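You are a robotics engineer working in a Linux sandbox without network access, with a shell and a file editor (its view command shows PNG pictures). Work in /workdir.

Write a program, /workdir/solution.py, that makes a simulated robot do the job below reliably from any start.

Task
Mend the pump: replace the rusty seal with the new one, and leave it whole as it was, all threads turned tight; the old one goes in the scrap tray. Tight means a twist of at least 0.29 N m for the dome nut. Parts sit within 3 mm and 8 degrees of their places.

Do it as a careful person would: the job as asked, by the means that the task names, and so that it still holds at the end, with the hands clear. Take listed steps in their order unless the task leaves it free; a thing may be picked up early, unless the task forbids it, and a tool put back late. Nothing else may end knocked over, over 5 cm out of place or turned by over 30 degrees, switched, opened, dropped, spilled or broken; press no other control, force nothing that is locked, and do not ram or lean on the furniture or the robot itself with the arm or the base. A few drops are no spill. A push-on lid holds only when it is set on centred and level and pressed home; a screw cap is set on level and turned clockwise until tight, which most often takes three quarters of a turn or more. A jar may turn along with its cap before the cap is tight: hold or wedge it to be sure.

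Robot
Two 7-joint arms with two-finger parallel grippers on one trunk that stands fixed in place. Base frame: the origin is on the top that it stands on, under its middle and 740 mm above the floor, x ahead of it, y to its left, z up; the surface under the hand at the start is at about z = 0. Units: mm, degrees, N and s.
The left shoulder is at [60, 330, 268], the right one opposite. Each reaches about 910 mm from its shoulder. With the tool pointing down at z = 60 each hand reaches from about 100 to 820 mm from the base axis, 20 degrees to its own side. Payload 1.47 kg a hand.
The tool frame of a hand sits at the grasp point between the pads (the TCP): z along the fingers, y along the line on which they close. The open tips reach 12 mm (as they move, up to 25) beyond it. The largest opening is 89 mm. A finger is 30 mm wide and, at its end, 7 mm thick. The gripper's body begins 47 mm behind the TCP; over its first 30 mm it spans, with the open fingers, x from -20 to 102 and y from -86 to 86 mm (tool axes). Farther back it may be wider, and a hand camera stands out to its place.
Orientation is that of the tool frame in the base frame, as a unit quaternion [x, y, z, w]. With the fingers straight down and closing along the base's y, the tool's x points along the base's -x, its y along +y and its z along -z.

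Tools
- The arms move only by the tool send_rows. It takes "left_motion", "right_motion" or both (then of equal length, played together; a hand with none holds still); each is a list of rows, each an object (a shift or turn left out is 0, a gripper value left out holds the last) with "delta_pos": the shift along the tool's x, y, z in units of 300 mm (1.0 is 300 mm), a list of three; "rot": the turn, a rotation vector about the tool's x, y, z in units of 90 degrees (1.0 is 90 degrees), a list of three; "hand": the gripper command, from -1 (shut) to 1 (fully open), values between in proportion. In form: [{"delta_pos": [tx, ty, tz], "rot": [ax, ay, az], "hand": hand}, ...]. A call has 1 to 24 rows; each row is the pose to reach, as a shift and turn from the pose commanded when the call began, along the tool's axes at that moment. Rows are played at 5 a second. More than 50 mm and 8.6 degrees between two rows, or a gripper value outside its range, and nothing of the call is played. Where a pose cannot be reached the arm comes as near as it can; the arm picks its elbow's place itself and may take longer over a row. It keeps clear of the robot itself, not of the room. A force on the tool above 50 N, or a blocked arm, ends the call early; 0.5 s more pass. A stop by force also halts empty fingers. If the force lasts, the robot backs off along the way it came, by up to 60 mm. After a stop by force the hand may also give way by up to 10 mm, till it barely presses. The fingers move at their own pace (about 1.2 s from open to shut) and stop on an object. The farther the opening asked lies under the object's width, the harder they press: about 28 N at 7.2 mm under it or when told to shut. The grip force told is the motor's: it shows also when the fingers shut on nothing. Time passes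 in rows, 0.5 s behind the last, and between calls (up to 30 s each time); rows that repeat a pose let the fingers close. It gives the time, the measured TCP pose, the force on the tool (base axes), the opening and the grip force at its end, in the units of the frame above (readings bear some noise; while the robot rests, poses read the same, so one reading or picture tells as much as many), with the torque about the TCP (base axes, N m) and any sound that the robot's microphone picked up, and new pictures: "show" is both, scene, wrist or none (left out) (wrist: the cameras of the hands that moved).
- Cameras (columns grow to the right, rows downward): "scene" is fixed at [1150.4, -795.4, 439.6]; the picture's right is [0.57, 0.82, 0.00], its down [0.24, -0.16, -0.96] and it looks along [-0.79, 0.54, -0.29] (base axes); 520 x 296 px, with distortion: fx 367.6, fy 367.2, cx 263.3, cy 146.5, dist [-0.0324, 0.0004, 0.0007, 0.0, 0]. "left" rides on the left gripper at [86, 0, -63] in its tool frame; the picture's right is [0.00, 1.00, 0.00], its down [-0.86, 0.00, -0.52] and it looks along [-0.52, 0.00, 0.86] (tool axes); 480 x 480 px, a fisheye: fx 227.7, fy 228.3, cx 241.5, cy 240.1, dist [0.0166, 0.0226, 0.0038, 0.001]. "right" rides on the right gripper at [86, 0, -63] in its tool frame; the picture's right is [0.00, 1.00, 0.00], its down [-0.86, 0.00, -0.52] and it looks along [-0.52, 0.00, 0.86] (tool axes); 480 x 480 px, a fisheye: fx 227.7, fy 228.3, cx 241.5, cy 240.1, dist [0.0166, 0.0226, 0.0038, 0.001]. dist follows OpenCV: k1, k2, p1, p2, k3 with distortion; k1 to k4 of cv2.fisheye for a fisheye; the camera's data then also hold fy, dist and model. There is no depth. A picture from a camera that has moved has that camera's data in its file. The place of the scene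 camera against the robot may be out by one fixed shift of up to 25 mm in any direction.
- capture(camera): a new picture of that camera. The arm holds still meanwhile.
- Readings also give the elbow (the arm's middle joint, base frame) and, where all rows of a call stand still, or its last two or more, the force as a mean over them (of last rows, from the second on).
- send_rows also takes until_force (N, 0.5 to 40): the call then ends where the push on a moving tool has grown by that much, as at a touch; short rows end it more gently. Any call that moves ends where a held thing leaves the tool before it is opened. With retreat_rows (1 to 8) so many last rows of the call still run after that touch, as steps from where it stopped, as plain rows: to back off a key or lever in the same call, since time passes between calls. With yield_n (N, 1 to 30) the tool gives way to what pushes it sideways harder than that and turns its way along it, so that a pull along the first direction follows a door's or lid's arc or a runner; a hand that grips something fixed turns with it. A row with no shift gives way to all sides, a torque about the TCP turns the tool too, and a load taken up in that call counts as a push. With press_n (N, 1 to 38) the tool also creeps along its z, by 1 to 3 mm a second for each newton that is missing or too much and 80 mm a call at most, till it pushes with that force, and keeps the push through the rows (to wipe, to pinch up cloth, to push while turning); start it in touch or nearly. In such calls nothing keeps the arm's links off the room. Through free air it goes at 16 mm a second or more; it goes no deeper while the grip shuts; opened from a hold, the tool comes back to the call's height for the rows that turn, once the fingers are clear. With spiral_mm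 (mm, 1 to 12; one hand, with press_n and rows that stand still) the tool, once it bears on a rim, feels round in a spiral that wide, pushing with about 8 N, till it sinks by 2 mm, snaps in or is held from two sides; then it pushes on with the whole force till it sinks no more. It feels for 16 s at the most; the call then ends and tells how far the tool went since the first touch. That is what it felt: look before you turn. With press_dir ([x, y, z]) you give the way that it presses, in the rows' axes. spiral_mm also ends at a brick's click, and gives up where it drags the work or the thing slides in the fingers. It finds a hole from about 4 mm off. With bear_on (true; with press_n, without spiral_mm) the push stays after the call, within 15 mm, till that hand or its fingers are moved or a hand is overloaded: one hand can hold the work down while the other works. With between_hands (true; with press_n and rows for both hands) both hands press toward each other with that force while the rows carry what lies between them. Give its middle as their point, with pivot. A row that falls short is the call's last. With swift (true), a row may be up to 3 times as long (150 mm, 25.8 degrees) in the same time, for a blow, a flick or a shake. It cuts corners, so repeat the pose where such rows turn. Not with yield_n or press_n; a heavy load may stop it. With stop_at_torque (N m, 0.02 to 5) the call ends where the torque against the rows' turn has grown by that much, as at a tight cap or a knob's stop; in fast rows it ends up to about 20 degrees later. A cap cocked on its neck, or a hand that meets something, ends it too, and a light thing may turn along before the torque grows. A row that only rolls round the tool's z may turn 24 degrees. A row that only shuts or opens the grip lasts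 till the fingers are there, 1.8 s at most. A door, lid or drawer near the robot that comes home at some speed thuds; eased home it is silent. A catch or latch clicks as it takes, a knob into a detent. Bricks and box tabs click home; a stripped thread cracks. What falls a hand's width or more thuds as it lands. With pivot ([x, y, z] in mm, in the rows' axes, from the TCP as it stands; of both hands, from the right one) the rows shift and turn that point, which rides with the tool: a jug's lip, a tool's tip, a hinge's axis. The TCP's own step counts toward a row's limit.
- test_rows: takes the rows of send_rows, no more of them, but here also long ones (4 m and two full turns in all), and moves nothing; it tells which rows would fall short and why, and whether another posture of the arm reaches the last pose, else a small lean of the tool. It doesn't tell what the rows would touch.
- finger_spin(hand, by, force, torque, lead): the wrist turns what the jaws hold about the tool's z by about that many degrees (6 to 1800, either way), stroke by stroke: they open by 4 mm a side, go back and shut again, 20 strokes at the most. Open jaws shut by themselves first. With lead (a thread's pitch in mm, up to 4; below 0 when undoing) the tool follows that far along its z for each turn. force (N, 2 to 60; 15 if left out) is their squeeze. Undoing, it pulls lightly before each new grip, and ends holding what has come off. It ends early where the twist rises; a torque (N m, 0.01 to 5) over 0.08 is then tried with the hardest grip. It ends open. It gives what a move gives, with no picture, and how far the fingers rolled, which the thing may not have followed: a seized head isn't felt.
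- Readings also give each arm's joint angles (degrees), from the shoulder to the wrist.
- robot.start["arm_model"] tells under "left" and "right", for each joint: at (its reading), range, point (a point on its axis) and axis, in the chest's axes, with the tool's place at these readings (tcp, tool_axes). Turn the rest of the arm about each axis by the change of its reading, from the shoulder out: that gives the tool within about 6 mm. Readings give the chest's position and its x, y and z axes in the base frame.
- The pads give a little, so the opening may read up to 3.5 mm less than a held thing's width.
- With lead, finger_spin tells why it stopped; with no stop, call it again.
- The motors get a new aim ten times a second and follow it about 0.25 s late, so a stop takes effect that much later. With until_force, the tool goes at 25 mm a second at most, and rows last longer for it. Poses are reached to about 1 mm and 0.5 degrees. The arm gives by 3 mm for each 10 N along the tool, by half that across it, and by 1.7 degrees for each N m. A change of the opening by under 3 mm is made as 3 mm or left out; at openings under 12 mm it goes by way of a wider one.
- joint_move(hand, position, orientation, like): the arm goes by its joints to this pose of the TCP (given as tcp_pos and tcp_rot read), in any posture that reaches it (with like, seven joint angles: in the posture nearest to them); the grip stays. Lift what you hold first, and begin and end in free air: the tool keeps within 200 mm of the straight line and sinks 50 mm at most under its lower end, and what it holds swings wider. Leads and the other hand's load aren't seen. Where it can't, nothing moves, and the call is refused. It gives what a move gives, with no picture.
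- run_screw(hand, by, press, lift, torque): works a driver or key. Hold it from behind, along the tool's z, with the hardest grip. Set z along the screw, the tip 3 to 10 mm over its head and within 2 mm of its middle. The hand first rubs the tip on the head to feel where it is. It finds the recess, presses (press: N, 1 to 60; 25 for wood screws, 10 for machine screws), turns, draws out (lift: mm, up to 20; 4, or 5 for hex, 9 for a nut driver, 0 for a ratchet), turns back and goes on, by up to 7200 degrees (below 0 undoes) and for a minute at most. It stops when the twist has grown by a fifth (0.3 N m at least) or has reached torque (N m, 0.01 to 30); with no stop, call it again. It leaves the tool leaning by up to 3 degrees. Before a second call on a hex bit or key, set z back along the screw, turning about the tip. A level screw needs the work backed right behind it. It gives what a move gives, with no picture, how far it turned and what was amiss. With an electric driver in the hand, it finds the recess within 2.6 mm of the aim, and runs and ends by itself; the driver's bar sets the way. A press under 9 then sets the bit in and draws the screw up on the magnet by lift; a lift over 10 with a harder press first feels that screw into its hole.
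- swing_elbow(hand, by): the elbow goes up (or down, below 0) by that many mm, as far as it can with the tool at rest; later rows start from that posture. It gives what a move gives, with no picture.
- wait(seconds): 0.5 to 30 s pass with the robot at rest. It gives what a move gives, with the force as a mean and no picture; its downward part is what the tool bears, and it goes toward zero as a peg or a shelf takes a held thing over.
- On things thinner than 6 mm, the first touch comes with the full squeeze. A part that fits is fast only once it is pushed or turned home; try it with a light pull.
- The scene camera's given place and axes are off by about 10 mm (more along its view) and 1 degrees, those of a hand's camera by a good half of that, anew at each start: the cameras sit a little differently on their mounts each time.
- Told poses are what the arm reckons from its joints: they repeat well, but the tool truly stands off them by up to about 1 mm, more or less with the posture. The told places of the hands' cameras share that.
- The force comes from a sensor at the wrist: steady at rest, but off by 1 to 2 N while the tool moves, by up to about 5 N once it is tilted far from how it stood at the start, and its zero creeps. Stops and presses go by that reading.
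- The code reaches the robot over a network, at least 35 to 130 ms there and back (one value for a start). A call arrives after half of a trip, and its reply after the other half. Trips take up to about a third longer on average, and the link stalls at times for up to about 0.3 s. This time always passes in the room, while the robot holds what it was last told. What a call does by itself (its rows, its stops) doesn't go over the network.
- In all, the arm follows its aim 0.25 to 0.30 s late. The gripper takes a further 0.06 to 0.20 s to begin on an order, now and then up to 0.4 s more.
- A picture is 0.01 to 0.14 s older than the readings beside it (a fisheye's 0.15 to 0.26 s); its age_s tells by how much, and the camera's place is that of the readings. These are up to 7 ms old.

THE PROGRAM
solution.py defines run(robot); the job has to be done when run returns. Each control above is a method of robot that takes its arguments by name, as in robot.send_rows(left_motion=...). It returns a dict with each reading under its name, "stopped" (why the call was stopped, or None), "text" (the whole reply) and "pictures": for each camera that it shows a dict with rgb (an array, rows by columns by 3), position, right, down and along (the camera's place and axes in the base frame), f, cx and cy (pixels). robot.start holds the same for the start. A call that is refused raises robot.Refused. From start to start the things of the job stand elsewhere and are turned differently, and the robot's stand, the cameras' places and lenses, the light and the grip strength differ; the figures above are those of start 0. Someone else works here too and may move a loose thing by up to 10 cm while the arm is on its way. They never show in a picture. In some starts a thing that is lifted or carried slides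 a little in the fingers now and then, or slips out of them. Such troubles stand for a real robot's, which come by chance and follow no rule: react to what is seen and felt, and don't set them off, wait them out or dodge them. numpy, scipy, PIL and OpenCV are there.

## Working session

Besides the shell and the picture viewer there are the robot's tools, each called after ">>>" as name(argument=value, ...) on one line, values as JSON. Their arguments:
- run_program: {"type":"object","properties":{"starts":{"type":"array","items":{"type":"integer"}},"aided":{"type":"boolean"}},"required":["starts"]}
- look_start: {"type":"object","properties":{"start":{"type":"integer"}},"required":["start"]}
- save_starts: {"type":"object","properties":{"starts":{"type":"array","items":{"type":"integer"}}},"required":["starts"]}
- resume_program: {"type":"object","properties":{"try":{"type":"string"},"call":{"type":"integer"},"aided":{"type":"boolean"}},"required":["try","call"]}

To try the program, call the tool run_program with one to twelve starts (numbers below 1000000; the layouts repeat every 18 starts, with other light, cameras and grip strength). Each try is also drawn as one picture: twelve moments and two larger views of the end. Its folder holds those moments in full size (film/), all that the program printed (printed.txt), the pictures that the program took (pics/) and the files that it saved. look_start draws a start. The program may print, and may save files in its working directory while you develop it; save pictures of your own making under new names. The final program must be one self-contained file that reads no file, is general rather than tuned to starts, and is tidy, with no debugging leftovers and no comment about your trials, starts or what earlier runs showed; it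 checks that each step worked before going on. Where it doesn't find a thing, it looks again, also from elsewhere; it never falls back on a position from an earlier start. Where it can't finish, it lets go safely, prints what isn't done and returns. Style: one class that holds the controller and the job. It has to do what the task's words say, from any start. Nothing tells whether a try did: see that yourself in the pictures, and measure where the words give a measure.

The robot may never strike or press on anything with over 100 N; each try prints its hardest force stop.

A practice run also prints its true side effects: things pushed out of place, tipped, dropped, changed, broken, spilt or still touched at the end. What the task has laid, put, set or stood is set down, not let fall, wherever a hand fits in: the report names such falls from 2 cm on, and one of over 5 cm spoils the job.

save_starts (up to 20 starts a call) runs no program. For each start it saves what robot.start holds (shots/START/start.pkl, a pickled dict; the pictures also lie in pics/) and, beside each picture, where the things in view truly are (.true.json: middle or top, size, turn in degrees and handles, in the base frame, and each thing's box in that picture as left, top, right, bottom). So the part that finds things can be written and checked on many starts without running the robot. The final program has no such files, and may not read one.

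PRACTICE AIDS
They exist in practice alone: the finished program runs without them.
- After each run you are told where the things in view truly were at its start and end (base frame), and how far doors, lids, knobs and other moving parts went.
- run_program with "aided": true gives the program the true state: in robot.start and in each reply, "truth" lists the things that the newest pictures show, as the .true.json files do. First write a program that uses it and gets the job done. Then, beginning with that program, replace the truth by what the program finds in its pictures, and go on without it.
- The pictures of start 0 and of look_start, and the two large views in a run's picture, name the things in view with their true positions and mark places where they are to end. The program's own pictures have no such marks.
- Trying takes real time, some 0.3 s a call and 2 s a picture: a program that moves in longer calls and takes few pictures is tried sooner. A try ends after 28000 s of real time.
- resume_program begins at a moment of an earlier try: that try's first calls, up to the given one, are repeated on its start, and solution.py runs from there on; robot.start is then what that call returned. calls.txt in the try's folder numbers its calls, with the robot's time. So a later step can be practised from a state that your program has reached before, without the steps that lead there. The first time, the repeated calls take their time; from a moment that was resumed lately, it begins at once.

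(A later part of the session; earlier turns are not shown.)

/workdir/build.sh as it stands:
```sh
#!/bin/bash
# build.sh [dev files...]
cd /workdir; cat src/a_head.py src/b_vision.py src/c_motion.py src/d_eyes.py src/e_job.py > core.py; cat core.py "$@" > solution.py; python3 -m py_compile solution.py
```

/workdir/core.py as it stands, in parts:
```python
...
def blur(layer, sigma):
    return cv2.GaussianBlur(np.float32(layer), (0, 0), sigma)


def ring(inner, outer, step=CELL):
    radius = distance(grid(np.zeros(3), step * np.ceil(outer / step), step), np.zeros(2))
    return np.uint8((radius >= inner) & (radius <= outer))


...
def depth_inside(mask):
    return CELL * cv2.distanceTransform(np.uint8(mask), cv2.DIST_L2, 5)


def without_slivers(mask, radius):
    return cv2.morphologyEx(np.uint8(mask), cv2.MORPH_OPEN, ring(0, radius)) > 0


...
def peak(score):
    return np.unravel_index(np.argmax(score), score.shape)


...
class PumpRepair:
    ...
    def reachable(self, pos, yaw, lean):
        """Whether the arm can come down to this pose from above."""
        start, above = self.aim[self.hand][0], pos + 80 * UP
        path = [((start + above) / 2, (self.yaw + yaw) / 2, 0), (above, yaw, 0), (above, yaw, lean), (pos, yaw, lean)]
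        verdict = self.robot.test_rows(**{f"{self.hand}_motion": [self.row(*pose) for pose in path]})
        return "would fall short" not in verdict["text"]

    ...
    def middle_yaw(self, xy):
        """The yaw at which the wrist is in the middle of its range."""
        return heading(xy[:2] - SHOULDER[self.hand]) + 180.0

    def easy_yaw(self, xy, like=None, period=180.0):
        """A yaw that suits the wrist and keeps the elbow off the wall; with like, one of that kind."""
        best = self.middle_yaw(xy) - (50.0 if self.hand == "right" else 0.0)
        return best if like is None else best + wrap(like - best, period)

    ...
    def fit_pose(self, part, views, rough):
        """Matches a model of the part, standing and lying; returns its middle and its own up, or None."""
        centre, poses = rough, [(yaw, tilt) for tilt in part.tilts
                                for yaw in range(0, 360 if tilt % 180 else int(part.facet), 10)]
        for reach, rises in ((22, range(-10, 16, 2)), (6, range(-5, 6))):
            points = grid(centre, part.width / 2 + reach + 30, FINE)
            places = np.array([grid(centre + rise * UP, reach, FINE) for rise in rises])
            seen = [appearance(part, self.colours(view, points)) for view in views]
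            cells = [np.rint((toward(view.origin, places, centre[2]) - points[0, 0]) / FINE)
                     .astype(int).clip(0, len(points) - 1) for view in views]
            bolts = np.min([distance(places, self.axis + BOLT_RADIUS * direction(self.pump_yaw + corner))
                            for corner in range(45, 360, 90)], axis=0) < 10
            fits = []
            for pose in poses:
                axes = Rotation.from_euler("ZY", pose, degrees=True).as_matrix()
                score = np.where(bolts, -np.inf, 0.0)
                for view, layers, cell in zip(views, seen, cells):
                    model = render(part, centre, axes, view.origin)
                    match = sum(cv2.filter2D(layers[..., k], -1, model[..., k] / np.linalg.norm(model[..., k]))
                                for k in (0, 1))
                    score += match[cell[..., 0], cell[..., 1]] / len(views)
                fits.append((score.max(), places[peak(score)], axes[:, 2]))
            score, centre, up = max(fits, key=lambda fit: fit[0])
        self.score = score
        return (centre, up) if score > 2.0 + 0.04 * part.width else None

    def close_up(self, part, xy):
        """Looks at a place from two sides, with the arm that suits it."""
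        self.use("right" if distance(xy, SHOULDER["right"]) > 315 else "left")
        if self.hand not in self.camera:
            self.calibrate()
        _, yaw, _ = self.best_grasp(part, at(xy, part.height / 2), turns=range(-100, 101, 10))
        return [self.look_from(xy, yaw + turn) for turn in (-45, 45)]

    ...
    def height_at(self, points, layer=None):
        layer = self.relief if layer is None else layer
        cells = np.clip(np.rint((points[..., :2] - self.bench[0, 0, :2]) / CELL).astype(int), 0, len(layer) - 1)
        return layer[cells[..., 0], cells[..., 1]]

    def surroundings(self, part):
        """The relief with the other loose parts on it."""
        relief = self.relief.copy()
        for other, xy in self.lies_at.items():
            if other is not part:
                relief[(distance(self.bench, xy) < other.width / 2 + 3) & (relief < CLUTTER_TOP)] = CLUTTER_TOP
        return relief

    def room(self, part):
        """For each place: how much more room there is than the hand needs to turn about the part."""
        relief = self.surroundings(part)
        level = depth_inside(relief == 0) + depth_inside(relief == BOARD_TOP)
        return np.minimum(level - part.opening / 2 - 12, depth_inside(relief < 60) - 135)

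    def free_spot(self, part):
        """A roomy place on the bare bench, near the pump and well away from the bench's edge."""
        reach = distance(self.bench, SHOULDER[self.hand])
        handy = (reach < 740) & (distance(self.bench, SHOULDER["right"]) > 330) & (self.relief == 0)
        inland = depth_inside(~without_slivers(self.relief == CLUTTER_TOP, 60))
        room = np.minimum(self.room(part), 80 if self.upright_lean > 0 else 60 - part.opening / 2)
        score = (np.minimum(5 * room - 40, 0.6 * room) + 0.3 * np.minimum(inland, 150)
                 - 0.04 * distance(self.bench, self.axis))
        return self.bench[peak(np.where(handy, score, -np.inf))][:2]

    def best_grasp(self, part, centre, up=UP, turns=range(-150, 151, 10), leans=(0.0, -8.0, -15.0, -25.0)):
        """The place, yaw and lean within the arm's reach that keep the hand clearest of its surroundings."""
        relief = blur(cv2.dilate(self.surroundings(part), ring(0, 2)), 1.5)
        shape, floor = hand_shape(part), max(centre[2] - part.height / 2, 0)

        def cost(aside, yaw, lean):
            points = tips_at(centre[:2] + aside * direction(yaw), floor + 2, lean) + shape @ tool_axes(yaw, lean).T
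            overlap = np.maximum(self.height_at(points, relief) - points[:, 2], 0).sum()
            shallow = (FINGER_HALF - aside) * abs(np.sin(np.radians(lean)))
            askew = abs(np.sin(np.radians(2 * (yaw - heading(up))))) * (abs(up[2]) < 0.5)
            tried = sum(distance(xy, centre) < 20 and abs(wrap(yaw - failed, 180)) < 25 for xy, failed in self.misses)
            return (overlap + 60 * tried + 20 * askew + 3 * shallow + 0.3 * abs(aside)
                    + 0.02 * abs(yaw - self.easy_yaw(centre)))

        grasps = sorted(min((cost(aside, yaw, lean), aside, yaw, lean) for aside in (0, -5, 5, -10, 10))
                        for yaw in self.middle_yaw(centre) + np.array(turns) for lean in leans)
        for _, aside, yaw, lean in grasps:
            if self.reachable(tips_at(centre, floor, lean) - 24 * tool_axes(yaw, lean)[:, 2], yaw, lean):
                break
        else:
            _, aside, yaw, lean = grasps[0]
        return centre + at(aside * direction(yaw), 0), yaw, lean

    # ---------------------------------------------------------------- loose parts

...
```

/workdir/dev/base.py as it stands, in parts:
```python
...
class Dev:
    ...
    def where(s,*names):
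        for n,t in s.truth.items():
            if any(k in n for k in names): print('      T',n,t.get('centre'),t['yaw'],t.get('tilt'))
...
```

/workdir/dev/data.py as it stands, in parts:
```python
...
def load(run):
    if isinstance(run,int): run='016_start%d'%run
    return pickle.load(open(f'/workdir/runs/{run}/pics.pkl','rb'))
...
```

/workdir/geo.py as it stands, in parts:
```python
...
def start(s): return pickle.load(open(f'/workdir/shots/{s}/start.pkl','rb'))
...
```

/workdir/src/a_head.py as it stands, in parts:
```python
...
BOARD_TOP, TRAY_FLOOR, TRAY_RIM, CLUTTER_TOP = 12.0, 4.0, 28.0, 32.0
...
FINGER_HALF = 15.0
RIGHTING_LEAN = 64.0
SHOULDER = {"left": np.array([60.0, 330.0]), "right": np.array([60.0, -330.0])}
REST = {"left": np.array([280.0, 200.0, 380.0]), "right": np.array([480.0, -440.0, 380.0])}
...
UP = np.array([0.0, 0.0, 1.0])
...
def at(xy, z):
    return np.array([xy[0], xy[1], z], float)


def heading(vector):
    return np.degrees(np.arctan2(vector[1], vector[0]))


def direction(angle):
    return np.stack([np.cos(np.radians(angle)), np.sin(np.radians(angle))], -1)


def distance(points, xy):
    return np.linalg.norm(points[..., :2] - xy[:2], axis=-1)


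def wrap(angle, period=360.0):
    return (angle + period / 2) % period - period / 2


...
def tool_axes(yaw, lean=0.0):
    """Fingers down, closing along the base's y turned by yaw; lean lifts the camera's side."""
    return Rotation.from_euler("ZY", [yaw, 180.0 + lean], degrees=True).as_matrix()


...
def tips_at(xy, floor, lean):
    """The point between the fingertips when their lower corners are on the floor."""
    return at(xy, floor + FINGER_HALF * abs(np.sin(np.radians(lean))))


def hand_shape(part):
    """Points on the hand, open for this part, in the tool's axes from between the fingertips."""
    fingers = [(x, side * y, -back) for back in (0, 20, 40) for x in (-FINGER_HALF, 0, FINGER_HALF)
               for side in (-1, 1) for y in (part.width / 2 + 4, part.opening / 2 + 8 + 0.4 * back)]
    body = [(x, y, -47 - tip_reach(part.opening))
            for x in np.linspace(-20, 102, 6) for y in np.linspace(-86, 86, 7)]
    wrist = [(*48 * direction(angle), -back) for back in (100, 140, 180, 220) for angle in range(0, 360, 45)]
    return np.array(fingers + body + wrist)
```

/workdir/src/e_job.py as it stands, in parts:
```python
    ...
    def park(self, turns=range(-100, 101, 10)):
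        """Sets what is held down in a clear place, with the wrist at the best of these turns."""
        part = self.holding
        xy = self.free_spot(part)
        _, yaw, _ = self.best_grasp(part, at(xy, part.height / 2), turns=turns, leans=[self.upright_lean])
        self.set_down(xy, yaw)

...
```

```bash
cd /workdir && cat src/e_job.py
```

```text
    # ---------------------------------------------------------------- loose parts

    def grip(self, part, squarely=True):
        width = self.jaws(0)
        if not (part.width - 3 if squarely else 13) < width < part.width + (3.7 if squarely else 7):
            self.jaws(part.opening)
            raise Setback(f"the jaws shut to {width:.0f} mm, not on the {part.name}")
        self.holding = part

    def reach_for(self, part, centre, yaw, lean=0.0, squarely=True):
        """Lowers the open fingers beside a loose part and shuts them just above what it stands on."""
        along = tool_axes(yaw, lean)[:, 2]
        bottom = max(centre[2] - part.height / 2, 0)
        goal = centre + along * ((tips_at(centre, bottom + 1, lean)[2] - centre[2]) / along[2] - tip_reach(part.width))
        growth = -along[2] * (tip_reach(part.width) - tip_reach(part.opening))
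        above = goal + 12 * UP
        entry = above + along * max(self.safe_height(centre) - above[2], 40) / along[2]
        self.misses.append((centre[:2], yaw))
        if not self.travel(entry[:2], yaw, entry[2], part.opening):
            raise Setback(f"the arm does not reach the {part.name}")
        self.jaws(part.opening)
        if lean:
            self.move(entry, lean=lean)
        if self.move(above, speed=40, until_force=8):
            self.move(above, speed=20, until_force=5)
        self.touch(max(goal[2] - growth - 16, goal[2] - growth - bottom - 4))
        level = self.pos[2] + growth + 0.9
        if level - goal[2] > part.height - 5:
            raise Setback(f"the fingers came down on something at the {part.name}")
        self.home_in(at(goal, level))
        self.grip(part, squarely)
        self.upright_lean = lean
        self.misses.pop()

    def set_down(self, xy, yaw, floor=0.0):
        """Stands what is held at xy, feeling for the floor, and lets go of it."""
        part, lean = self.holding, self.upright_lean
        goal = tips_at(xy, floor, lean) - tool_axes(yaw, lean)[:, 2] * tip_reach(self.width)
        self.travel(goal[:2], yaw)
        if lean:
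            self.move(lean=lean)
        self.move(goal + 28 * UP, speed=60)
        if not self.touch(goal[2] - 8):
            raise Setback(f"found nothing to set the {part.name} on")
        self.shift(0.7 * UP)
        self.jaws(max(self.width + 14, part.width + 8))
        self.lies_at[part] = xy
        self.shift(35 * UP, speed=60)

    def park(self, turns=range(-100, 101, 10)):
        """Sets what is held down in a clear place, with the wrist at the best of these turns."""
        part = self.holding
        xy = self.free_spot(part)
        _, yaw, _ = self.best_grasp(part, at(xy, part.height / 2), turns=turns, leans=[self.upright_lean])
        self.set_down(xy, yaw)

    def move_to_clear_place(self, part, centre, up):
        """Takes a part however it lies, and sets it down one step nearer to standing upright."""
        # held across, with its top toward the camera, a lying part comes upright as the hand leans over
        middle, period = self.middle_yaw(centre), 360 if part is NUT else 180
        righting = wrap(heading(up) + 180 - middle, period)
        lying, roomy = abs(up[2]) < 0.5, self.hand == "right" and self.height_at(centre, self.room(part)) > 0
        if lying and roomy and abs(righting) < 140:
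            yaw = middle + righting
            self.reach_for(part, centre - at(direction(yaw), 0) * (FINGER_HALF - part.height / 2), yaw, squarely=False)
        else:
            place, yaw, lean = self.best_grasp(part, centre, up)
            self.reach_for(part, place, yaw, lean, squarely=False)
            if lying:
                self.park([np.clip(wrap(yaw - middle - righting, period), -100, 100)])
                return
        if up[2] < 0.5:
            self.upright_lean = RIGHTING_LEAN
        self.park()

    def stand_ready(self, part):
        """Sees to it that the part stands upright where the right hand has room; returns its middle."""
        for _ in range(6):
            centre, up = self.locate(part)
            if up[2] > 0.95 and self.hand == "right" and self.height_at(centre, self.room(part)) > 0:
                return at(centre, self.height_at(centre) + part.height / 2)
            self.move_to_clear_place(part, centre, up)
        raise Setback(f"could not stand the {part.name} in a clear place")

    def take(self, part):
        """Ends with the part in the right hand, centred by grips from several sides."""
        centre = self.stand_ready(part)
        yaw = self.easy_yaw(centre)
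        first, *others = (60, -60, 0) if part is NUT else (45, -45)
        self.reach_for(part, centre, yaw + first)
        grasp = self.pos
        for turn in others:
            self.jaws(part.width + 12)
            self.move(yaw=yaw + turn, turn=15)
            self.home_in(grasp)
            self.grip(part)

    # ---------------------------------------------------------------- at the shaft

    def over_pump(self, opening=None, yaw=None):
        self.use("right")
        if not self.travel(self.axis, self.easy_yaw(self.axis) if yaw is None else yaw, opening=opening):
            raise Setback("the arm does not reach the pump")

    def feel_height(self, part, press=0.0, gap=17.0):
        """How far the part's top stands above its right height; far below 0 if it is not there.

        It is felt with a fingertip on each side of the shaft, the nut with the fingers shut."""
        gap = 0.0 if part is NUT else gap
        self.over_pump(gap)
        self.jaws(gap)
        self.home_in(at(self.axis, 195))
        right = part.seat + part.height + tip_reach(gap)
        if self.touch(right - 7) and press:
            self.push(press)
        proud = self.pos[2] - right
        self.relax()
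        self.move(at(self.axis, 200), speed=60)
        return proud - self.as_found.get(part.seat, 0.0)

    def close_on_shaft(self, part, proud=0.0):
        """Grips a part on the shaft by two of its flats."""
        self.over_pump(part.opening, self.easy_yaw(self.axis, self.pump_yaw + 90, part.facet))
        self.jaws(part.opening)
        level = part.seat + proud + part.bite + tip_reach(part.width)
        self.home_in(at(self.axis, 195))
        if self.touch(level, force=6):
            raise Setback(f"the fingers met something above the {part.name}")
        self.home_in(at(self.axis, level))
        self.grip(part)
        self.upright_lean = 0.0
        self.relax()
        self.find_flats(part)

    def regrip(self, part, yaw):
        level = self.pos[2]
        self.jaws(part.width + 11)
        self.move(at(self.axis, level), yaw)
        self.grip(part)
        self.relax()

    def find_flats(self, part):
        """Turns the grip till the jaws lie on two flats, going by their opening."""
        way, corners = 1, part.width / np.cos(np.radians(part.facet / 2))
        for _ in range(5):
            width = self.width
            if width < part.width + 0.45:
                return
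            off = part.facet / 2 - np.degrees(np.arccos(min((width + 0.1) / corners, 1.0)))
            self.regrip(part, self.yaw + way * off)
            if self.width > width - 0.2:
                way = -way

    def feel_axis(self):
        """Each grip on the nut draws the hand onto a line through the shaft; they cross on its axis."""
        yaw, lines, offsets = self.yaw, [], []
        for turn in (60, -60, 0):
            self.regrip(NUT, yaw + turn)
            lines.append(direction(yaw + turn + 90))
            offsets.append(lines[-1] @ self.pos[:2])
        self.axis = np.linalg.lstsq(lines, offsets, rcond=None)[0]

    def wring(self, way):
        """Turns the gripped nut a little (way 1: undoing); returns the twists that it met."""
        twists = []
        for _ in range(8):
            self.give(yaw=self.yaw + 2 * way)
            twists.append(-way * self.twist)
        return twists

    def spin(self, by, **options):
        self.now = self.robot.finger_spin(hand=self.hand, by=by, force=30, lead=np.sign(by) * PITCH, **options)
        self.resync()
        self.holding = NUT if abs(self.width - NUT.width) < 3 else None
        if not self.now["stopped"]:
            self.home_in(at(self.axis, self.pos[2]))
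            return False
        return True

    def unscrew(self, proud):
        self.close_on_shaft(NUT, proud)
        self.feel_axis()
        for _ in range(5):
            if self.wring(1)[-1] < 0.17 and self.width < NUT.width + 0.8:
                break
            self.regrip(NUT, self.yaw - 16)
            self.find_flats(NUT)
        else:
            raise Setback("the dome nut will not come loose")
        if not any(self.spin(-720) for _ in range(5)) or "come off" not in self.now["text"] or not self.holding:
            raise Setback("the dome nut did not come off in the fingers")

    def draw_off(self, part, proud):
        """Pulls a pressed-on part straight up off the shaft."""
        self.close_on_shaft(part, proud)
        clear = self.pos[2] + KEY_TOP - part.seat - proud + 3
        for _ in range(70):
            pull = -self.reading("force")[2]
            if self.pos[2] > clear and pull < 5:
                break
            if pull > 41:
                raise Setback(f"the {part.name} sits too fast")
            self.give(1.5 if pull < 30 else 1.0)
        self.move(at(self.pos, 200), speed=30)

    def thread_on(self, part, yaw=None):
        """Lowers a held ring over the stud, feeling round for it if it lands on top."""
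        self.over_pump(yaw=yaw)
        hang = tip_reach(part.width) + 0.9
        for offset in [(0, 0), *(r * direction(a) for r in (1.3, 2.6) for a in (0, 180, 60, 240, 120, 300))]:
            self.home_in(at(self.axis + offset, STUD_TOP + hang + 9))
            self.touch(KEY_TOP + hang - 4)
            if self.pos[2] - hang < STUD_TOP - 3:
                return hang
        raise Setback(f"the {part.name} does not go over the stud")

    def seek_key(self, last_yaw):
        """Turns the impeller under a light push till its flats take hold of the shaft's."""
        while self.yaw < last_yaw:
            self.give(np.clip(0.35 * (self.reading("force")[2] - 5.5), -1.5, 1.5), self.yaw + 2.5)
            if self.twist < -0.25:
                self.give(yaw=self.yaw - 3.5 + 1.7 * self.twist)
                return
        raise Setback("the impeller did not find its key")

    def start_thread(self):
        """Sets the held nut on the stud and turns it till a light pull shows that it has caught."""
        self.over_pump(yaw=self.easy_yaw(self.axis) + 90)
        self.home_in(at(self.axis, 190))
        self.touch(168)
        self.give(-1.0)
        for _ in range(6):
            self.move(yaw=self.yaw - 30, turn=15)
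            self.give(np.clip(0.35 * (self.reading("force")[2] - 4), -1.5, 1.5))
        self.relax()
        pull = max(-self.give(1.0)[2] for _ in range(3))
        self.relax()
        if pull < 3:
            raise Setback("the nut did not catch the thread")

    def release_on_shaft(self):
        part = self.holding
        self.relax()
        self.jaws(part.opening)
        self.lies_at.pop(part, None)
        self.move(at(self.axis, 200), speed=60)

    # ---------------------------------------------------------------- the job

    def take_off(self, part):
        """Ends with the part off the shaft, and the rusty seal in the tray."""
        proud = self.feel_height(part)
        self.as_found.setdefault(part.seat, proud if abs(proud) < 2 else 0.0)
        if proud > -4:
            if part is NUT:
                self.unscrew(proud)
            else:
                self.draw_off(part, proud)
        elif part is OLD_SEAL:
            self.take(part)
        else:
            self.stand_ready(part)
            return
        if part is OLD_SEAL:
            self.scrap()
        else:
            self.park()
        if self.feel_height(part) > -4:
            raise Setback(f"the {part.name} is still on the shaft")

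    def look_at_tray(self):
        """Returns two views of the tray, which is sought over the whole bench if it has gone."""
        for _ in range(2):
            if self.tray is not None:
                xy, yaw = self.tray.middle, self.easy_yaw(self.tray.middle)
                views = [self.look_from(xy + 30 * direction(yaw + turn), yaw + turn, 170) for turn in (-30, 30)]
                self.tray = self.find_tray(views)
                if self.tray is not None:
                    return views
            self.tray = self.find_tray(self.look_over_bench())
        raise Setback("the scrap tray is not in sight")

    def scrap(self):
        self.look_at_tray()
        xy, _, sides = self.tray
        self.set_down(xy, self.easy_yaw(xy, sides, 90), TRAY_FLOOR)
        views = self.look_at_tray()
        seal = self.spot(OLD_SEAL, views, near=xy)
        if seal is None or self.height_at(seal, self.beyond(self.tray)) > -12:
            raise Setback("the rusty seal is not in the tray")

    def press_on(self, part):
        """Fits the new seal or the impeller; what the grip cannot push home, the fingertips do."""
        if self.feel_height(part) < -4:
            self.take(part)
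            first = self.easy_yaw(self.axis) - (90 if part is IMPELLER else 0)
            hang = self.thread_on(part, first)
            if part is IMPELLER:
                self.seek_key(first + 200)
            self.push(28, lowest=part.seat + hang + 0.3)
            self.release_on_shaft()
        proud = self.feel_height(part, 25)
        for press in (31, 37):
            if proud > 0.8:
                # the closer together the fingertips are, the harder they can push
                proud = self.feel_height(part, press, gap=12.0 if part is IMPELLER else 16.0)
        if abs(proud) <= 1.2:
            return
        if proud > 0:
            self.draw_off(part, proud)
        raise Setback(f"the {part.name} stood {proud:.1f} mm off its seat")

    def screw_on(self, part):
        proud = self.feel_height(part)
        if proud < -4:
            self.take(part)
            self.start_thread()
        else:
            self.close_on_shaft(part, proud)
        if not any(self.spin(720, torque=0.4) for _ in range(5)):
            raise Setback("the nut did not come to a stop")
        self.jaws(part.opening)
        proud = self.feel_height(part)
        if proud > 1.5:
            self.unscrew(proud)
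        if abs(proud) > 1.5:
            raise Setback(f"the nut stood {proud:.1f} mm off its seat")
        self.close_on_shaft(part)
        twist = max(self.wring(-1))
        self.release_on_shaft()
        if twist < TIGHT:
            raise Setback(f"the nut holds only {twist:.2f} N m")

    def let_go(self):
        """Frees the hand after a setback: what is loose is parked, what is fast stays where it is."""
        self.resync()
        if self.holding:
            if distance(self.pos, self.axis) < 10 and self.pos[2] < 195:
                self.relax()
                if self.move(at(self.pos, 200), speed=10, until_force=6):
                    self.release_on_shaft()
            if self.holding:
                self.park()
        elif self.width > 5 and self.reading("gripper_force") > 15:
            self.jaws(self.width + 12)
        self.travel(self.pos[:2])

    def persist(self, step, *parts):
        """Tries a step several times; True once it has worked."""
        for attempt in range(ATTEMPTS):
            try:
                if attempt:
                    self.let_go()
                step(*parts)
                return True
            except (Setback, self.robot.Refused) as trouble:
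                print(f"Setback: {trouble}")
        return False

    def run(self):
        steps = [("find the pump", self.get_bearings),
                 ("take off the dome nut", self.take_off, NUT),
                 ("take off the impeller", self.take_off, IMPELLER),
                 ("scrap the rusty seal", self.take_off, OLD_SEAL),
                 ("fit the new seal", self.press_on, NEW_SEAL),
                 ("fit the impeller", self.press_on, IMPELLER),
                 ("screw the dome nut tight", self.screw_on, NUT)]
        while steps and self.persist(*steps[0][1:]):
            steps.pop(0)
        if not self.persist(self.let_go):
            self.jaws(WIDE_OPEN)
        self.persist(self.rest)
        print("Not done: " + ", ".join(step[0] for step in steps) if steps else "The pump is mended.")


def run(robot):
    PumpRepair(robot).run()
```

```bash
cd /workdir && cat dev/log.py dev/scen.py dev/s1.py dev/off.py dev/t4.py dev/ed.py tr.sh; ls; ls runs 2>/dev/null | tail -30
```

```text
import pickle, traceback, time
np.set_printoptions(precision=1,suppress=True,linewidth=200)
class Spy:
    def __init__(s,robot): s.r=robot; s.start=robot.start; s.Refused=robot.Refused; s.pics=[]; s.truth={}; s.n=0; s.tag=''; s.trace=open('trace.txt','w'); s.emin=999; s.note('start',{},robot.start)
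    def note(s,name,kw,o):
        for t in o.get('truth') or []: s.truth[t['name'] if 'centre' in t else t['name']+' top']=t
        if o.get('pictures'): s.pics.append(dict(n=s.n,tag=s.tag,pictures=o['pictures'],truth=o.get('truth'),now=s.__dict__.get('now')))
        if 't' in o:
            s.now={k:v for k,v in o.items() if k not in('pictures','truth','text')}
            h='left' if 'left_motion' in kw else 'right'
            x=[l for l in o['text'].split('\n') if not l.startswith(('left','right','chest','t:','stops so','hardest')) and 'changed by as much' not in l]
            R=Rotation.from_quat(o[h+'_tcp_rot']).as_matrix()
            yaw=heading(R[:,1])-90
            e=o[h+'_elbow']; s.emin=min(s.emin,(e[0]+e[1])*.707)
            print(s.n,o['t'],name[:6],h[0],o[h+'_tcp_pos'],'y%.0f'%(yaw%360),'F',o[h+'_force'],'Tz',o[h+'_ft_torque'][2],'w',o[h+'_gripper_width'],'e%.0f'%((e[0]+e[1])*.707),'l%.0f'%np.degrees(np.arcsin(np.clip(R[2,0],-1,1))),'U' if o['stopped'] else '',*x,file=s.trace)
            if x and name not in('start','finger_spin'): print('   !',s.n,*[l[:110] for l in x])
    def __getattr__(s,name):
        def f(**kw):
            o=getattr(s.r,name)(**kw)
            if name=='test_rows':
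                print('#  test',o['text'][:120].replace('\n',' '),file=s.trace); return o
            s.n+=1; s.note(name,kw,o); return o
        return f
class Logged(PumpRepair):
    def T(s,name):
        t=s.robot.truth.get(name)
        return (t['centre'],t['yaw'],t['tilt']) if t else ''
    def say(s,*a,loud=True):
        if loud: print(s.robot.n,'t%.0f'%s.now['t'],*a)
        print('#',*a,file=s.robot.trace)
    def persist(s,step,*parts):
        s.say('STEP',step.__name__,*[p.name for p in parts]); s.robot.tag=step.__name__
        return super().persist(step,*parts)
    def get_bearings(s):
        super().get_bearings(); s.say('axis',s.axis,'yaw %.1f'%s.pump_yaw,s.T('coolant pump'),'seal',s.lies_at.get(NEW_SEAL),'tray',s.tray and s.tray.middle)
    def locate(s,part):
        s.robot.tag='locate '+part.name
        c,up=super().locate(part); s.say("locate",part.name,s.hand,c,up,"%.1f"%s.score,s.T(part.name)); return c,up
    def feel_height(s,part,press=0.,**k):
        p=super().feel_height(part,press,**k); s.say('proud',part.name,'%.1f'%p,press,loud=p>-6); return p
    def wring(s,way):
        t=super().wring(way); s.say('wring',way,np.round(t,2).tolist(),s.width); return t
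    def feel_axis(s):
        super().feel_axis(); s.say('axis',s.axis)
    def set_down(s,xy,yaw,floor=0.):
        s.say('set_down',s.holding.name,xy,'%.0f'%yaw,s.upright_lean); super().set_down(xy,yaw,floor)
    def reach_for(s,part,centre,yaw,lean=0.,squarely=True):
        s.say('reach',part.name,centre,'%.0f'%yaw,lean,loud=not squarely); super().reach_for(part,centre,yaw,lean,squarely); s.say('w',s.width,s.pos,loud=not squarely)
    def main(s): s.run()
def run(robot):
    spy=Spy(robot); a=globals().get('Scenario',Logged)(spy)
    try: a.main()
    except Exception: print(traceback.format_exc())
    finally:
        print('elbow min %.0f'%spy.emin,'t',spy.now['t'],'calls',spy.n,'cpu %.0f'%time.process_time())
        with open('pics.pkl','wb') as f: pickle.dump(spy.pics,f)
        spy.trace.close()


ATTEMPTS=5
class Restored(Logged):
    def restore(s,run):
        P=pickle.load(open(f'/workdir/runs/{run}/pics.pkl','rb'))
        keep=s.robot.start; st=dict(keep); st['pictures']=P[0]['pictures']; s.robot.start=st
        V=lambda ps:[make_view(p['pictures']['right'],*s.camera.get('right',())) for p in ps]
        s.hand='right'; s.look_round_pump=lambda:V(P[1:5]); s.look_over_bench=lambda:V(P[5:7])
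        s.get_bearings(); del s.look_round_pump,s.look_over_bench; s.robot.start=keep
        s.robot.pics=P[:7]
    def drop(s,part,xy,z=0.,yaw=None,lean=0.):
        try: s.travel(xy,yaw,z)
        except Setback: s.say('REAL SLIP',s.pos); return
        if lean: s.move(lean=lean)
        s.say('DROP',part.name,s.pos); s.shift(0.,opening=part.width+10,settle=3); s.holding=None; s.lies_at[part]=s.pos[:2]
        s.robot.wait(seconds=2)
class Scenario(Restored):
    def main(s):
        s.restore('018_start7'); s.lies_at[NUT]=np.array([378.,-20.]); s.axis=np.array([389.,-247.3]); s.as_found[NUT.seat]=0.
        for xy,z,lean in (((389,-247),200,0),((410,-265),200,0),((440,-300),200,0),((700,-480),80,35),((430,-230),200,0),((520,-350),150,0),((420,-290),200,0)):
            if not s.persist(s.take,NUT): return
            s.drop(NUT,np.array(xy,float),z,lean=lean)
            if xy[0]<420 and not s.persist(s.take_off,NUT): return
        s.persist(s.take,NUT); s.park()
import pickle,time,re,sys,glob
from core import *
from dev.zoom import sheet
np.set_printoptions(precision=1,suppress=True,linewidth=200)
PARTS={x.name:x for x in(NUT,IMPELLER,NEW_SEAL,OLD_SEAL)}
START=pickle.load(open('/workdir/shots/0/start.pkl','rb'))
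def T(p): return {t['name']:t for t in p['truth'] or [] if 'centre' in t}
class Fake:
    def __init__(s,st): s.start=st
class Off(PumpRepair):
    def use(s,h): s.hand=h
    def reachable(s,*a): return True
    def V(s,ps):
        ps=[s.P[p] if isinstance(p,int) else p for p in ps]
        return [make_view(q,*s.camera.get(h,())) for p in ps for h,q in p['pictures'].items()]
    def look_round_pump(s): return s.V([p for p in s.P[1:] if s.hand in p['pictures']][:4])
    def look_over_bench(s): return s.V(s.P[5:7])
def setup(run):
    P=pickle.load(open(f'/workdir/runs/{run}/pics.pkl','rb')); st=dict(START); st['pictures']=P[0]['pictures']; a=Off(Fake(st)); a.P=P; a.get_bearings()
    if any('left' in p['pictures'] for p in P[1:]): a.hand='left'; a.calibrate(); a.hand='right'
    return a
def crop(view,pt,size=50,sc=4,text=''):
    u,v=project(view,np.array(pt,float))
    im=cv2.getRectSubPix(view.picture['rgb'],(2*size,2*size),(float(u),float(v)))
    im=cv2.resize(im,None,fx=sc,fy=sc,interpolation=cv2.INTER_CUBIC); cv2.putText(im,text,(3,14),0,.5,(255,255,0),1); return im
def grey(x,sc=2): return cv2.resize(np.uint8(np.clip(np.nan_to_num(x,nan=.15),0,1)*255),None,fx=sc,fy=sc,interpolation=cv2.INTER_NEAREST)
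def rgb(c,sc=2): return cv2.resize(np.uint8(np.clip(np.nan_to_num(np.exp(c)),0,255)),None,fx=sc,fy=sc,interpolation=cv2.INTER_NEAREST)
from dev.off import *
import dev.t2 as t2
from dev.data import RUNS
def show(a,name):
    im=cv2.applyColorMap(np.uint8(np.clip(a.relief**.5*20,0,255)),cv2.COLORMAP_TURBO)[...,::-1].copy()
    px=lambda xy:tuple(np.int32((xy[:2]-a.bench[0,0,:2])/CELL)[::-1].tolist()); out=[]
    if NEW_SEAL in a.lies_at: cv2.circle(im,px(a.lies_at[NEW_SEAL]),8,(0,255,0),1)
    for p in (NUT,IMPELLER):
        a.lies_at[p]=xy=a.free_spot(p); cv2.circle(im,px(xy),int(p.width/4),(255,255,255),1); out.append('%s edge %.0f room %.0f'%(xy,330-xy.sum()*.707,a.height_at(xy,a.room(p))))
    for h,c in(('right',(255,0,255)),('left',(255,255,0))):
        a.hand=h; xy=a.free_spot(NEW_SEAL); cv2.circle(im,px(xy),8,c,1); out.append('%s %.0f'%(xy,330-xy.sum()*.707))
    cv2.putText(im,name,(3,14),0,.5,(255,255,255),1); print(name,*out)
    return im
if __name__=='__main__':
    runs=sys.argv[1:]
    if runs: sheet([show(setup(r),r) for r in runs],4)
    else: sheet([show(setup(r),r) for r in('018_start0','018_start2','018_start7')]+[show(t2.setup(r),str(r)) for r in(1,3,5,6,10,12)],3)
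def sub(p,a,b):
    p='/workdir/src/'+p+'.py'; s=open(p).read(); assert s.count(a)==1,(p,s.count(a),a[:60]); open(p,'w').write(s.replace(a,b))
def cut(p,a,b,new):
    p='/workdir/src/'+p+'.py'; s=open(p).read(); i=s.index(a); j=s.index(b,i) if b else len(s); open(p,'w').write(s[:i]+new+s[j:])
#!/bin/bash
# tr.sh run from to
awk -v a=$2 -v b=$3 '$1+0>=a && $1+0<=b' runs/$1/trace.txt | sed 's/send_r //' | cut -c1-${4:-110}
__pycache__
build.sh
core.py
dev
geo.py
mont.py
old
ov0a.png
ov0b.png
ov1a.png
ov1b.png
ov2a.png
ov2b.png
pics
runs
shots
solution.py
src
start0
tmp.png
tr.sh
006_start0
007_start0
008_start0
009_start0
010_start0
011_start0
012_start1
013_start0
014_start0
015_start2
015_start4
016_start0
016_start1
016_start10
016_start12
016_start3
016_start5
016_start6
016_start7
017_start0
018_start0
018_start2
018_start7
019_start0
020_start2
021_start7
022_start7
023_start7
024_start7
025_start7
```

```bash
cd /workdir && ls runs/025_start7 runs/025_start7/film; cut -c1-170 runs/025_start7/printed.txt | head -70
```

```text
runs/025_start7:
calls.txt
film
film.png
pics
pics.pkl
printed.txt
solution.py
trace.txt

runs/025_start7/film:
00_303s.png
01_338s.png
02_378s.png
03_419s.png
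04_466s.png
05_523s.png
06_581s.png
07_645s.png
08_718s.png
09_798s.png
10_891s.png
11_978s.png
0 t304 axis [ 388.9 -247.8] yaw 44.6 ([389.0, -247.0, 76.0], 135.0, 0) seal [280. -92.] tray [ 531.5 -476.5]
0 t304 STEP take dome nut
6 t317 locate dome nut right [378. -21.  10.] [0. 0. 1.] 4.3 ([378.0, -20.0, 10.0], -6.0, 0)
26 t352 DROP dome nut [ 389.  -247.1  199.6]
28 t354 STEP take_off dome nut
37 t366 proud dome nut 8.7 0.0
61 t400 axis [ 389.1 -247.5]
69 t408 wring 1 [0.03, 0.24, 0.37, 0.38, 0.34, 0.34, 0.32, 0.31] 18.9
80 t420 wring 1 [-0.0, 0.18, 0.38, 0.38, 0.35, 0.29, 0.32, 0.32] 18.9
91 t431 wring 1 [0.02, 0.18, 0.41, 0.38, 0.35, 0.35, 0.32, 0.31] 18.9
102 t443 wring 1 [0.02, 0.23, 0.4, 0.41, 0.36, 0.33, 0.31, 0.31] 18.9
113 t455 wring 1 [0.02, 0.15, 0.4, 0.39, 0.37, 0.34, 0.31, 0.31] 18.9
Setback: the dome nut will not come loose
126 t470 proud dome nut 8.9 0.0
151 t506 axis [ 389.4 -247.4]
159 t513 wring 1 [-0.01, 0.01, -0.0, -0.0, -0.0, -0.0, -0.0, -0.0] 16.8
160 t523 set_down dome nut [ 760. -478.] 218 0.0
177 t553 STEP take dome nut
183 t564 locate dome nut right [ 761.  -477.5   11. ] [0. 0. 1.] 2.7 ([761.0, -477.0, 10.0], 99.0, 0)
207 t603 DROP dome nut [ 409.1 -265.1  198.3]
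   ! 208 heard: thud
209 t605 STEP take_off dome nut
239 t663 locate dome nut right [ 652.5 -444.    10. ] [0. 0. 1.] 3.7 ([652.0, -444.0, 10.0], -123.0, 0)
239 t663 reach dome nut [ 643.8 -448.9   10. ] 209 0.0
249 t681 w 19.6 [ 643.3 -448.7   26.3]
249 t681 set_down dome nut [ 760. -478.] 118 0.0
264 t706 locate dome nut right [ 763.5 -487.5   10. ] [0. 0. 1.] 3.1 ([764.0, -487.0, 10.0], 145.0, 0)
264 t706 STEP take dome nut
270 t719 locate dome nut right [ 764.  -487.5   10. ] [0. 0. 1.] 2.8 ([764.0, -487.0, 10.0], 145.0, 0)
292 t756 DROP dome nut [ 439.4 -301.   199.8]
   ! 293 heard: thud
294 t757 STEP take dome nut
319 t810 locate dome nut right [ 563. -333.    8.] [-0.5  0.8 -0.3] 5.1 ([563.0, -333.0, 9.0], -1.0, 111)
319 t810 reach dome nut [ 555.3 -339.4    8. ] 40 0.0
329 t836 w 22.8 [ 555.5 -339.5   25.9]
329 t836 set_down dome nut [ 760. -478.] 268 0.0
346 t877 locate dome nut right [ 759. -488.    8.] [ 1.  -0.2  0. ] 3.1 ([759.0, -487.0, 9.0], -92.0, 90)
346 t877 reach dome nut [ 763.9 -488.9    8. ] 170 0.0
353 t889 w 19.6 [ 764.  -488.8   25.9]
353 t889 set_down dome nut [ 778. -508.] 166 64.0
   ! 358 the right forearm leant on something, up to 26 N
   ! 359 the right forearm leant on something, up to 30 N
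Setback: found nothing to set the dome nut on
359 t900 set_down dome nut [ 778. -508.] 166 64.0
   ! 360 the right forearm leant on something, up to 29 N
   ! 365 the right forearm leant on something, up to 43 N
378 t934 locate dome nut right [ 764.5 -502.    -1. ] [0. 0. 1.] 3.0 ([769.0, -505.0, 10.0], -34.0, 0)
Setback: the arm does not reach the dome nut
386 t947 locate dome nut right [ 768.5 -505.5    9. ] [0. 0. 1.] 3.3 ([769.0, -505.0, 10.0], -34.0, 0)
Setback: the arm does not reach the dome nut
394 t960 locate dome nut right [ 766.5 -503.5    4. ] [0. 0. 1.] 3.3 ([769.0, -505.0, 10.0], -34.0, 0)
Setback: the arm does not reach the dome nut
402 t974 locate dome nut right [ 766.5 -504.     5. ] [0. 0. 1.] 3.7 ([769.0, -505.0, 10.0], -34.0, 0)
Setback: the arm does not reach the dome nut
elbow min -325 t 977.6 calls 403 cpu 34
```

```bash
cd /workdir && grep -v '^#  test' runs/025_start7/trace.txt | grep -n -A14 'set_down' | grep -A14 ' 64' | cut -c1-130 | head -70; python3 -c "
import pickle
s=pickle.load(open('shots/0/start.pkl','rb')); print(s['arm_model']['right'])"
```

```text
373:# set_down dome nut [ 778. -508.] 166 64.0
374-354 891.4 send_r r [764.2, -488.3, 80.4] y170 F [-0.5, -0.3, -0.2] Tz 0.0 w 19.6 e-29 l0 
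375-355 892.4 send_r r [755.9, -501.9, 80.6] y166 F [-0.7, -0.1, -0.3] Tz 0.0 w 19.6 e-33 l0 
376-356 894.9 send_r r [755.7, -502.3, 80.1] y166 F [-1.4, -1.4, -0.7] Tz 0.21 w 19.1 e-85 l64 
377-357 896.3 send_r r [756.2, -502.3, 52.2] y166 F [-0.8, -1.2, -0.8] Tz 0.18 w 19.1 e-85 l64 
378-358 898.6 send_r r [756.5, -503.1, 26.7] y166 F [-0.8, -0.8, -0.1] Tz 0.15 w 19.1 e-81 l64 U the right forearm leant on someth
379-359 900.4 send_r r [759.8, -505.5, 27.1] y166 F [-1.0, -1.4, -0.8] Tz 0.2 w 19.1 e-79 l65  the right forearm leant on somethin
380:# set_down dome nut [ 778. -508.] 166 64.0
381-360 903.2 send_r r [756.8, -503.1, 86.3] y166 F [-0.8, -1.4, -1.2] Tz 0.19 w 19.1 e-88 l63  the right forearm leant on somethi
382-361 906.7 send_r r [753.7, -500.1, 76.1] y166 F [0.1, 0.2, -0.1] Tz -0.01 w 19.1 e-33 l-1 
383-362 907.5 send_r r [753.3, -499.0, 69.5] y166 F [-0.4, -0.1, -0.2] Tz 0.0 w 19.1 e-32 l-1 
384-363 909.8 send_r r [752.5, -499.2, 70.6] y166 F [-0.6, -1.1, -1.1] Tz 0.15 w 19.1 e-100 l63 
385-364 911.2 send_r r [752.9, -499.6, 42.0] y166 F [-0.9, -1.2, -0.4] Tz 0.16 w 19.1 e-96 l63 
386-365 913.6 send_r r [757.4, -502.3, 24.8] y166 F [-1.0, -1.1, -1.2] Tz 0.16 w 19.1 e-90 l64 U the right forearm leant on someth
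387-366 914.9 send_r r [757.5, -502.6, 24.7] y166 F [-1.4, -0.9, 0.6] Tz 0.15 w 19.1 e-91 l64 U
388-367 916.5 send_r r [757.6, -502.6, 25.6] y166 F [-1.0, -1.5, -0.6] Tz 0.21 w 19.1 e-91 l64 
389-368 917.8 send_r r [757.6, -502.6, 25.6] y166 F [-0.9, -1.2, -0.6] Tz 0.17 w 33.1 e-91 l64 
390-369 919.5 send_r r [757.1, -501.9, 61.3] y166 F [-0.9, -1.3, -0.9] Tz 0.17 w 33.1 e-95 l64 
391-370 921.1 send_r r [757.9, -502.7, 130.8] y166 F [-0.5, -1.4, -0.7] Tz 0.19 w 33.1 e-102 l64 
392-371 923.8 send_r r [758.5, -503.5, 130.7] y166 F [-0.7, -0.4, 0.0] Tz 0.0 w 33.1 e-37 l1 
393-372 924.7 send_r r [758.9, -502.2, 80.3] y166 F [0.3, -0.7, 0.5] Tz -0.01 w 33.1 e-28 l1 
394-373 930.6 send_r r [761.1, -504.1, 79.8] y140 F [-0.8, -0.5, -0.2] Tz -0.01 w 88.3 e-40 l0 
{'at': [-48.86, -16.31, 9.83, 99.07, 2.76, 96.82, 140.9], 'range': [[-175.0, 175.0], [-116.0, 118.0], [-175.0, 175.0], [-3.0, 181.0], [-175.0, 175.0], [-95.0, 178.0], [-175.0, 175.0]], 'point': [[60.0, -330.0, 0.0], [60.0, -330.0, 0.0], [5.9, -268.0, 281.2], [45.3, -299.5, 295.8], [304.2, -505.0, 414.3], [304.2, -505.0, 414.3], [363.4, -553.1, 317.6]], 'axis': [[0.0, 0.0, 1.0], [0.7531, 0.6579, 0.0], [-0.1847, 0.2115, 0.9598], [0.6343, 0.7716, -0.0479], [0.7704, -0.6258, 0.1219], [0.6305, 0.7762, -0.0001], [0.0023, -0.002, -1.0]], 'slides': [False, False, False, False, False, False, False], 'tcp': [363.8, -553.4, 167.8], 'tool_axes': [[-1.0, -0.0003, -0.0023], [-0.0003, 1.0, -0.002], [0.0023, -0.002, -1.0]]}
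```

```bash
cd /workdir && python3 - <<'E'
from dev.ed import *
sub('a_head','''RIGHTING_LEAN = 64.0
''','''REACH = 700.0
RIGHTING_LEAN = 64.0
''')
sub('a_head','''    wrist = [(*48 * direction(angle), -back) for back in (100, 140, 180, 220) for angle in range(0, 360, 45)]
''','''    wrist = [(*radius * direction(angle), -back) for angle in range(0, 360, 30)
             for back, radius in ((100, 48), (140, 48), (180, 48), (225, 80), (270, 120))]
''')
cut('d_eyes','    def room(self, part):',None,'''    def room(self, part):
        """For each place: how much more room there is than the right hand needs to turn about the part."""
        relief = self.surroundings(part)
        level = depth_inside(relief == 0) + depth_inside(relief == BOARD_TOP)
        return np.min([level - part.opening / 2 - 12, depth_inside(relief < 60) - 135,
                       REACH - distance(self.bench, SHOULDER["right"])], axis=0)

    def free_spot(self, part):
        """A roomy place on the bare bench, near the pump and well away from the bench's edge."""
        handy = ((distance(self.bench, SHOULDER[self.hand]) < REACH - 50) & (self.relief == 0)
                 & (distance(self.bench, SHOULDER["right"]) > 330))
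        inland = depth_inside(~without_slivers(self.relief == CLUTTER_TOP, 60))
        room = np.minimum(self.room(part), 80 if self.upright_lean > 0 else 60 - part.opening / 2)
        score = (np.minimum(5 * room - 40, 0.6 * room) + 0.3 * np.minimum(inland, 150)
                 - 0.04 * distance(self.bench, self.axis))
        return self.bench[peak(np.where(handy, score, -np.inf))][:2]

    def grasps(self, part, centre, up, turns, leans):
        """Places, yaws and leans for the hand; first those that keep it clearest of its surroundings."""
        relief = blur(cv2.dilate(self.surroundings(part), ring(0, 2)), 1.5)
        shape, floor = hand_shape(part), max(centre[2] - part.height / 2, 0)

        def cost(aside, yaw, lean):
            axes = tool_axes(yaw, lean)
            points = tips_at(centre[:2] + aside * direction(yaw), floor + 2, lean) + shape @ axes.T
            overlap = np.maximum(self.height_at(points, relief) - points[:, 2], 0).sum()
            stretch = max(distance(centre - 90 * axes[:, 2], SHOULDER[self.hand]) - REACH - 10, 0)
            shallow = (FINGER_HALF - aside) * abs(np.sin(np.radians(lean)))
            askew = abs(np.sin(np.radians(2 * (yaw - heading(up))))) * (abs(up[2]) < 0.5)
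            tried = sum(distance(xy, centre) < 20 and abs(wrap(yaw - failed, 180)) < 25 for xy, failed in self.misses)
            return (overlap + 5 * stretch + 60 * tried + 20 * askew + 3 * shallow + 0.3 * abs(aside)
                    + 0.02 * abs(yaw - self.easy_yaw(centre)))

        ranked = sorted(min((cost(aside, yaw, lean), aside, yaw, lean) for aside in (0, -5, 5, -10, 10))
                        for yaw in self.middle_yaw(centre) + np.array(turns) for lean in leans)
        return [(centre + at(aside * direction(yaw), 0), yaw, lean) for _, aside, yaw, lean in ranked]

    def best_grasp(self, part, centre, up=UP, turns=range(-150, 151, 10), leans=(0.0, -8.0, -15.0, -25.0, 35.0)):
        """The best of the grasps that the arm can reach."""
        floor = max(centre[2] - part.height / 2, 0)
        grasps = self.grasps(part, centre, up, turns, leans)
        for place, yaw, lean in grasps[:25]:
            if self.reachable(tips_at(place, floor, lean) - 24 * tool_axes(yaw, lean)[:, 2], yaw, lean):
                return place, yaw, lean
        return grasps[0]
''')
sub('d_eyes','''        _, yaw, _ = self.best_grasp(part, at(xy, part.height / 2), turns=range(-100, 101, 10))
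''','''        _, yaw, _ = self.grasps(part, at(xy, part.height / 2), UP, range(-100, 101, 10), (0.0, -15.0))[0]
''')
sub('d_eyes','score > 2.0 + 0.04 * part.width','score > 1.2 + 0.06 * part.width')
sub('e_job','''        if up[2] < 0.5:
            self.upright_lean = RIGHTING_LEAN
        self.park()
''','''        if up[2] < 0.5:
            self.upright_lean = RIGHTING_LEAN
        self.park()
''')
sub('e_job','''        xy = self.free_spot(part)
''','''        xy = self.free_spot(part)
        if self.upright_lean == RIGHTING_LEAN:
            # leaning straight away from the shoulder would bring the wrist down to the bench
            turns = (-60, -50, -40, 40, 50, 60, 70)
''')
E
./build.sh dev/log.py; cat dev/t3.py; python3 -m dev.t4
```

```text
from dev.nutdata import *
import dev.t2 as t2
from dev.data import RUNS
def old():
    o={}
    for r in RUNS:
        a=t2.setup(r); C=[p for p in a.P if p['tag'].startswith('close')]
        for p,q in zip(C[::2],C[1::2]):
            name=p['tag'][6:]; a.hand=list(p['pictures'])[0]; tt=T(q).get(name)
            if tt['centre'][2]<60: o.setdefault(name,[]).append((str(r),p['n'],a,a.V([p,q]),tt))
    return o
def report(D,part):
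    for r,i,a,V,t in D:
        c=np.array(t['centre']); t0=time.time(); f=a.fit_pose(part,V,at(c+[9,-12,0],part.height/2+4+100*(c[2]>90))); s=a.score; dt=time.time()-t0
        if f is None: print(r[:3],i,'NONE %.1f'%s,c); continue
        print(r[:3],i,'true',t['tilt'],t['yaw'],'fit %.0f %.0f'%(np.degrees(np.arccos(f[1][2])),heading(f[1])),f[0]-c,'score %.1f'%s,'%.1fs'%dt,'r %.0f'%distance(c,a.axis))
def false(D,part,others):
    rng=np.random.default_rng(0); out=[]
    for r,i,a,V,t in others:
        c=np.array(t['centre'])
        for k in range(2):
            xy=c[:2]+(direction(rng.uniform(0,360)) if k else (a.axis-c[:2])/distance(c,a.axis))*(45+part.width/2+(10 if t['name']=='impeller' else 0))
            a.fit_pose(part,V,at(xy,part.height/2+4)); out.append((round(a.score,1),int(distance(xy,a.axis))))
    print(part.name,'false',sorted(out)[::-1][:10])
if __name__=='__main__':
    O=old(); R=['018_start0','018_start2','018_start7']; A={}
    for n in('dome nut','new seal','impeller'):
        A[n]=pairs(R+['019_start0']*(n=='dome nut'),n)+O.get(n,[]); print(n); report(A[n][::2 if n!='impeller' else 1],PARTS[n])
    near=[d for n in A for d in A[n] if distance(np.array(d[4]['centre']),d[2].axis)<175]
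    for p in PARTS.values(): false(None,p,near[:8])
018_start0 [ 698. -446.] edge 152 room 33 [296.  54.] edge 83 room 21 [ 644. -414.] 167 [376. -22.] 80
018_start2 [284. -40.] edge 157 room 39 [ 656. -402.] edge 150 room 20 [218.  12.] 167 [218.  12.] 167
018_start7 [ 556. -360.] edge 191 room 9 [376. -36.] edge 90 room 19 [318.  52.] 68 [318.  52.] 68
1 [ 368. -466.] edge 399 room 30 [ 584. -334.] edge 153 room 20 [ 654. -402.] 152 [194. 100.] 122
3 [196.  60.] edge 149 room 22 [158. 122.] edge 132 room 9 [ 608. -228.] 61 [240. 108.] 84
5 [ 666. -418.] edge 155 room 30 [188.  84.] edge 138 room 20 [368. -26.] 88 [368. -26.] 88
6 [ 602. -342.] edge 146 room 39 [ 670. -406.] edge 143 room 20 [194. 100.] 122 [194. 100.] 122
10 [216.  46.] edge 145 room 39 [324. -50.] edge 136 room 19 [178. 114.] 124 [178. 114.] 124
12 [310. -32.] edge 133 room 39 [194.  64.] edge 148 room 20 [252.   2.] 150 [252.   2.] 150
```

```bash
cd /workdir && timeout 550 python3 -m dev.t3 2>&1 | awk '/score/{printf "%s ", $(NF-3); next} {print ""; print}' | cut -c1-260
```

```text
dome nut
4.7 4.5 4.6 4.7 5.7 3.8 6.7 5.0 5.0 6.6 5.9 4.8 5.9 4.7 5.2 5.0 3.9 
new seal
12.0 12.8 10.3 14.1 12.5 13.2 13.4 12.2 11.4 6.0 10.0 9.7 14.0 
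impeller
9.1 11.2 7.7 10.0 10.1 11.1 
dome nut false [(np.float64(3.8), 150), (np.float64(3.3), 84), (np.float64(3.1), 118), (np.float64(2.7), 43), (np.float64(2.3), 165), (np.float64(2.2), 201), (np.float64(2.2), 43), (np.float64(2.1), 77), (np.float64(1.7), 131), (np.float64(1.3), 192)]

impeller false [(np.float64(1.5), 24), (np.float64(1.5), 24), (np.float64(0.9), 98), (np.float64(0.9), 57), (np.float64(0.8), 216), (np.float64(0.8), 95), (np.float64(0.7), 95), (np.float64(0.6), 88), (np.float64(0.5), 169), (np.float64(0.3), 168)]

new seal false [(np.float64(2.3), 110), (np.float64(2.1), 35), (np.float64(1.7), 35), (np.float64(1.5), 85), (np.float64(1.4), 207), (np.float64(1.2), 158), (np.float64(1.0), 69), (np.float64(0.9), 133), (np.float64(0.8), 106), (np.float64(0.8), 16)]

rusty seal false [(np.float64(2.5), 35), (np.float64(1.8), 110), (np.float64(1.5), 35), (np.float64(1.2), 207), (np.float64(1.2), 85), (np.float64(1.0), 158), (np.float64(0.9), 69), (np.float64(0.8), 106), (np.float64(0.7), 133), (np.float64(0.7), 106)]
```

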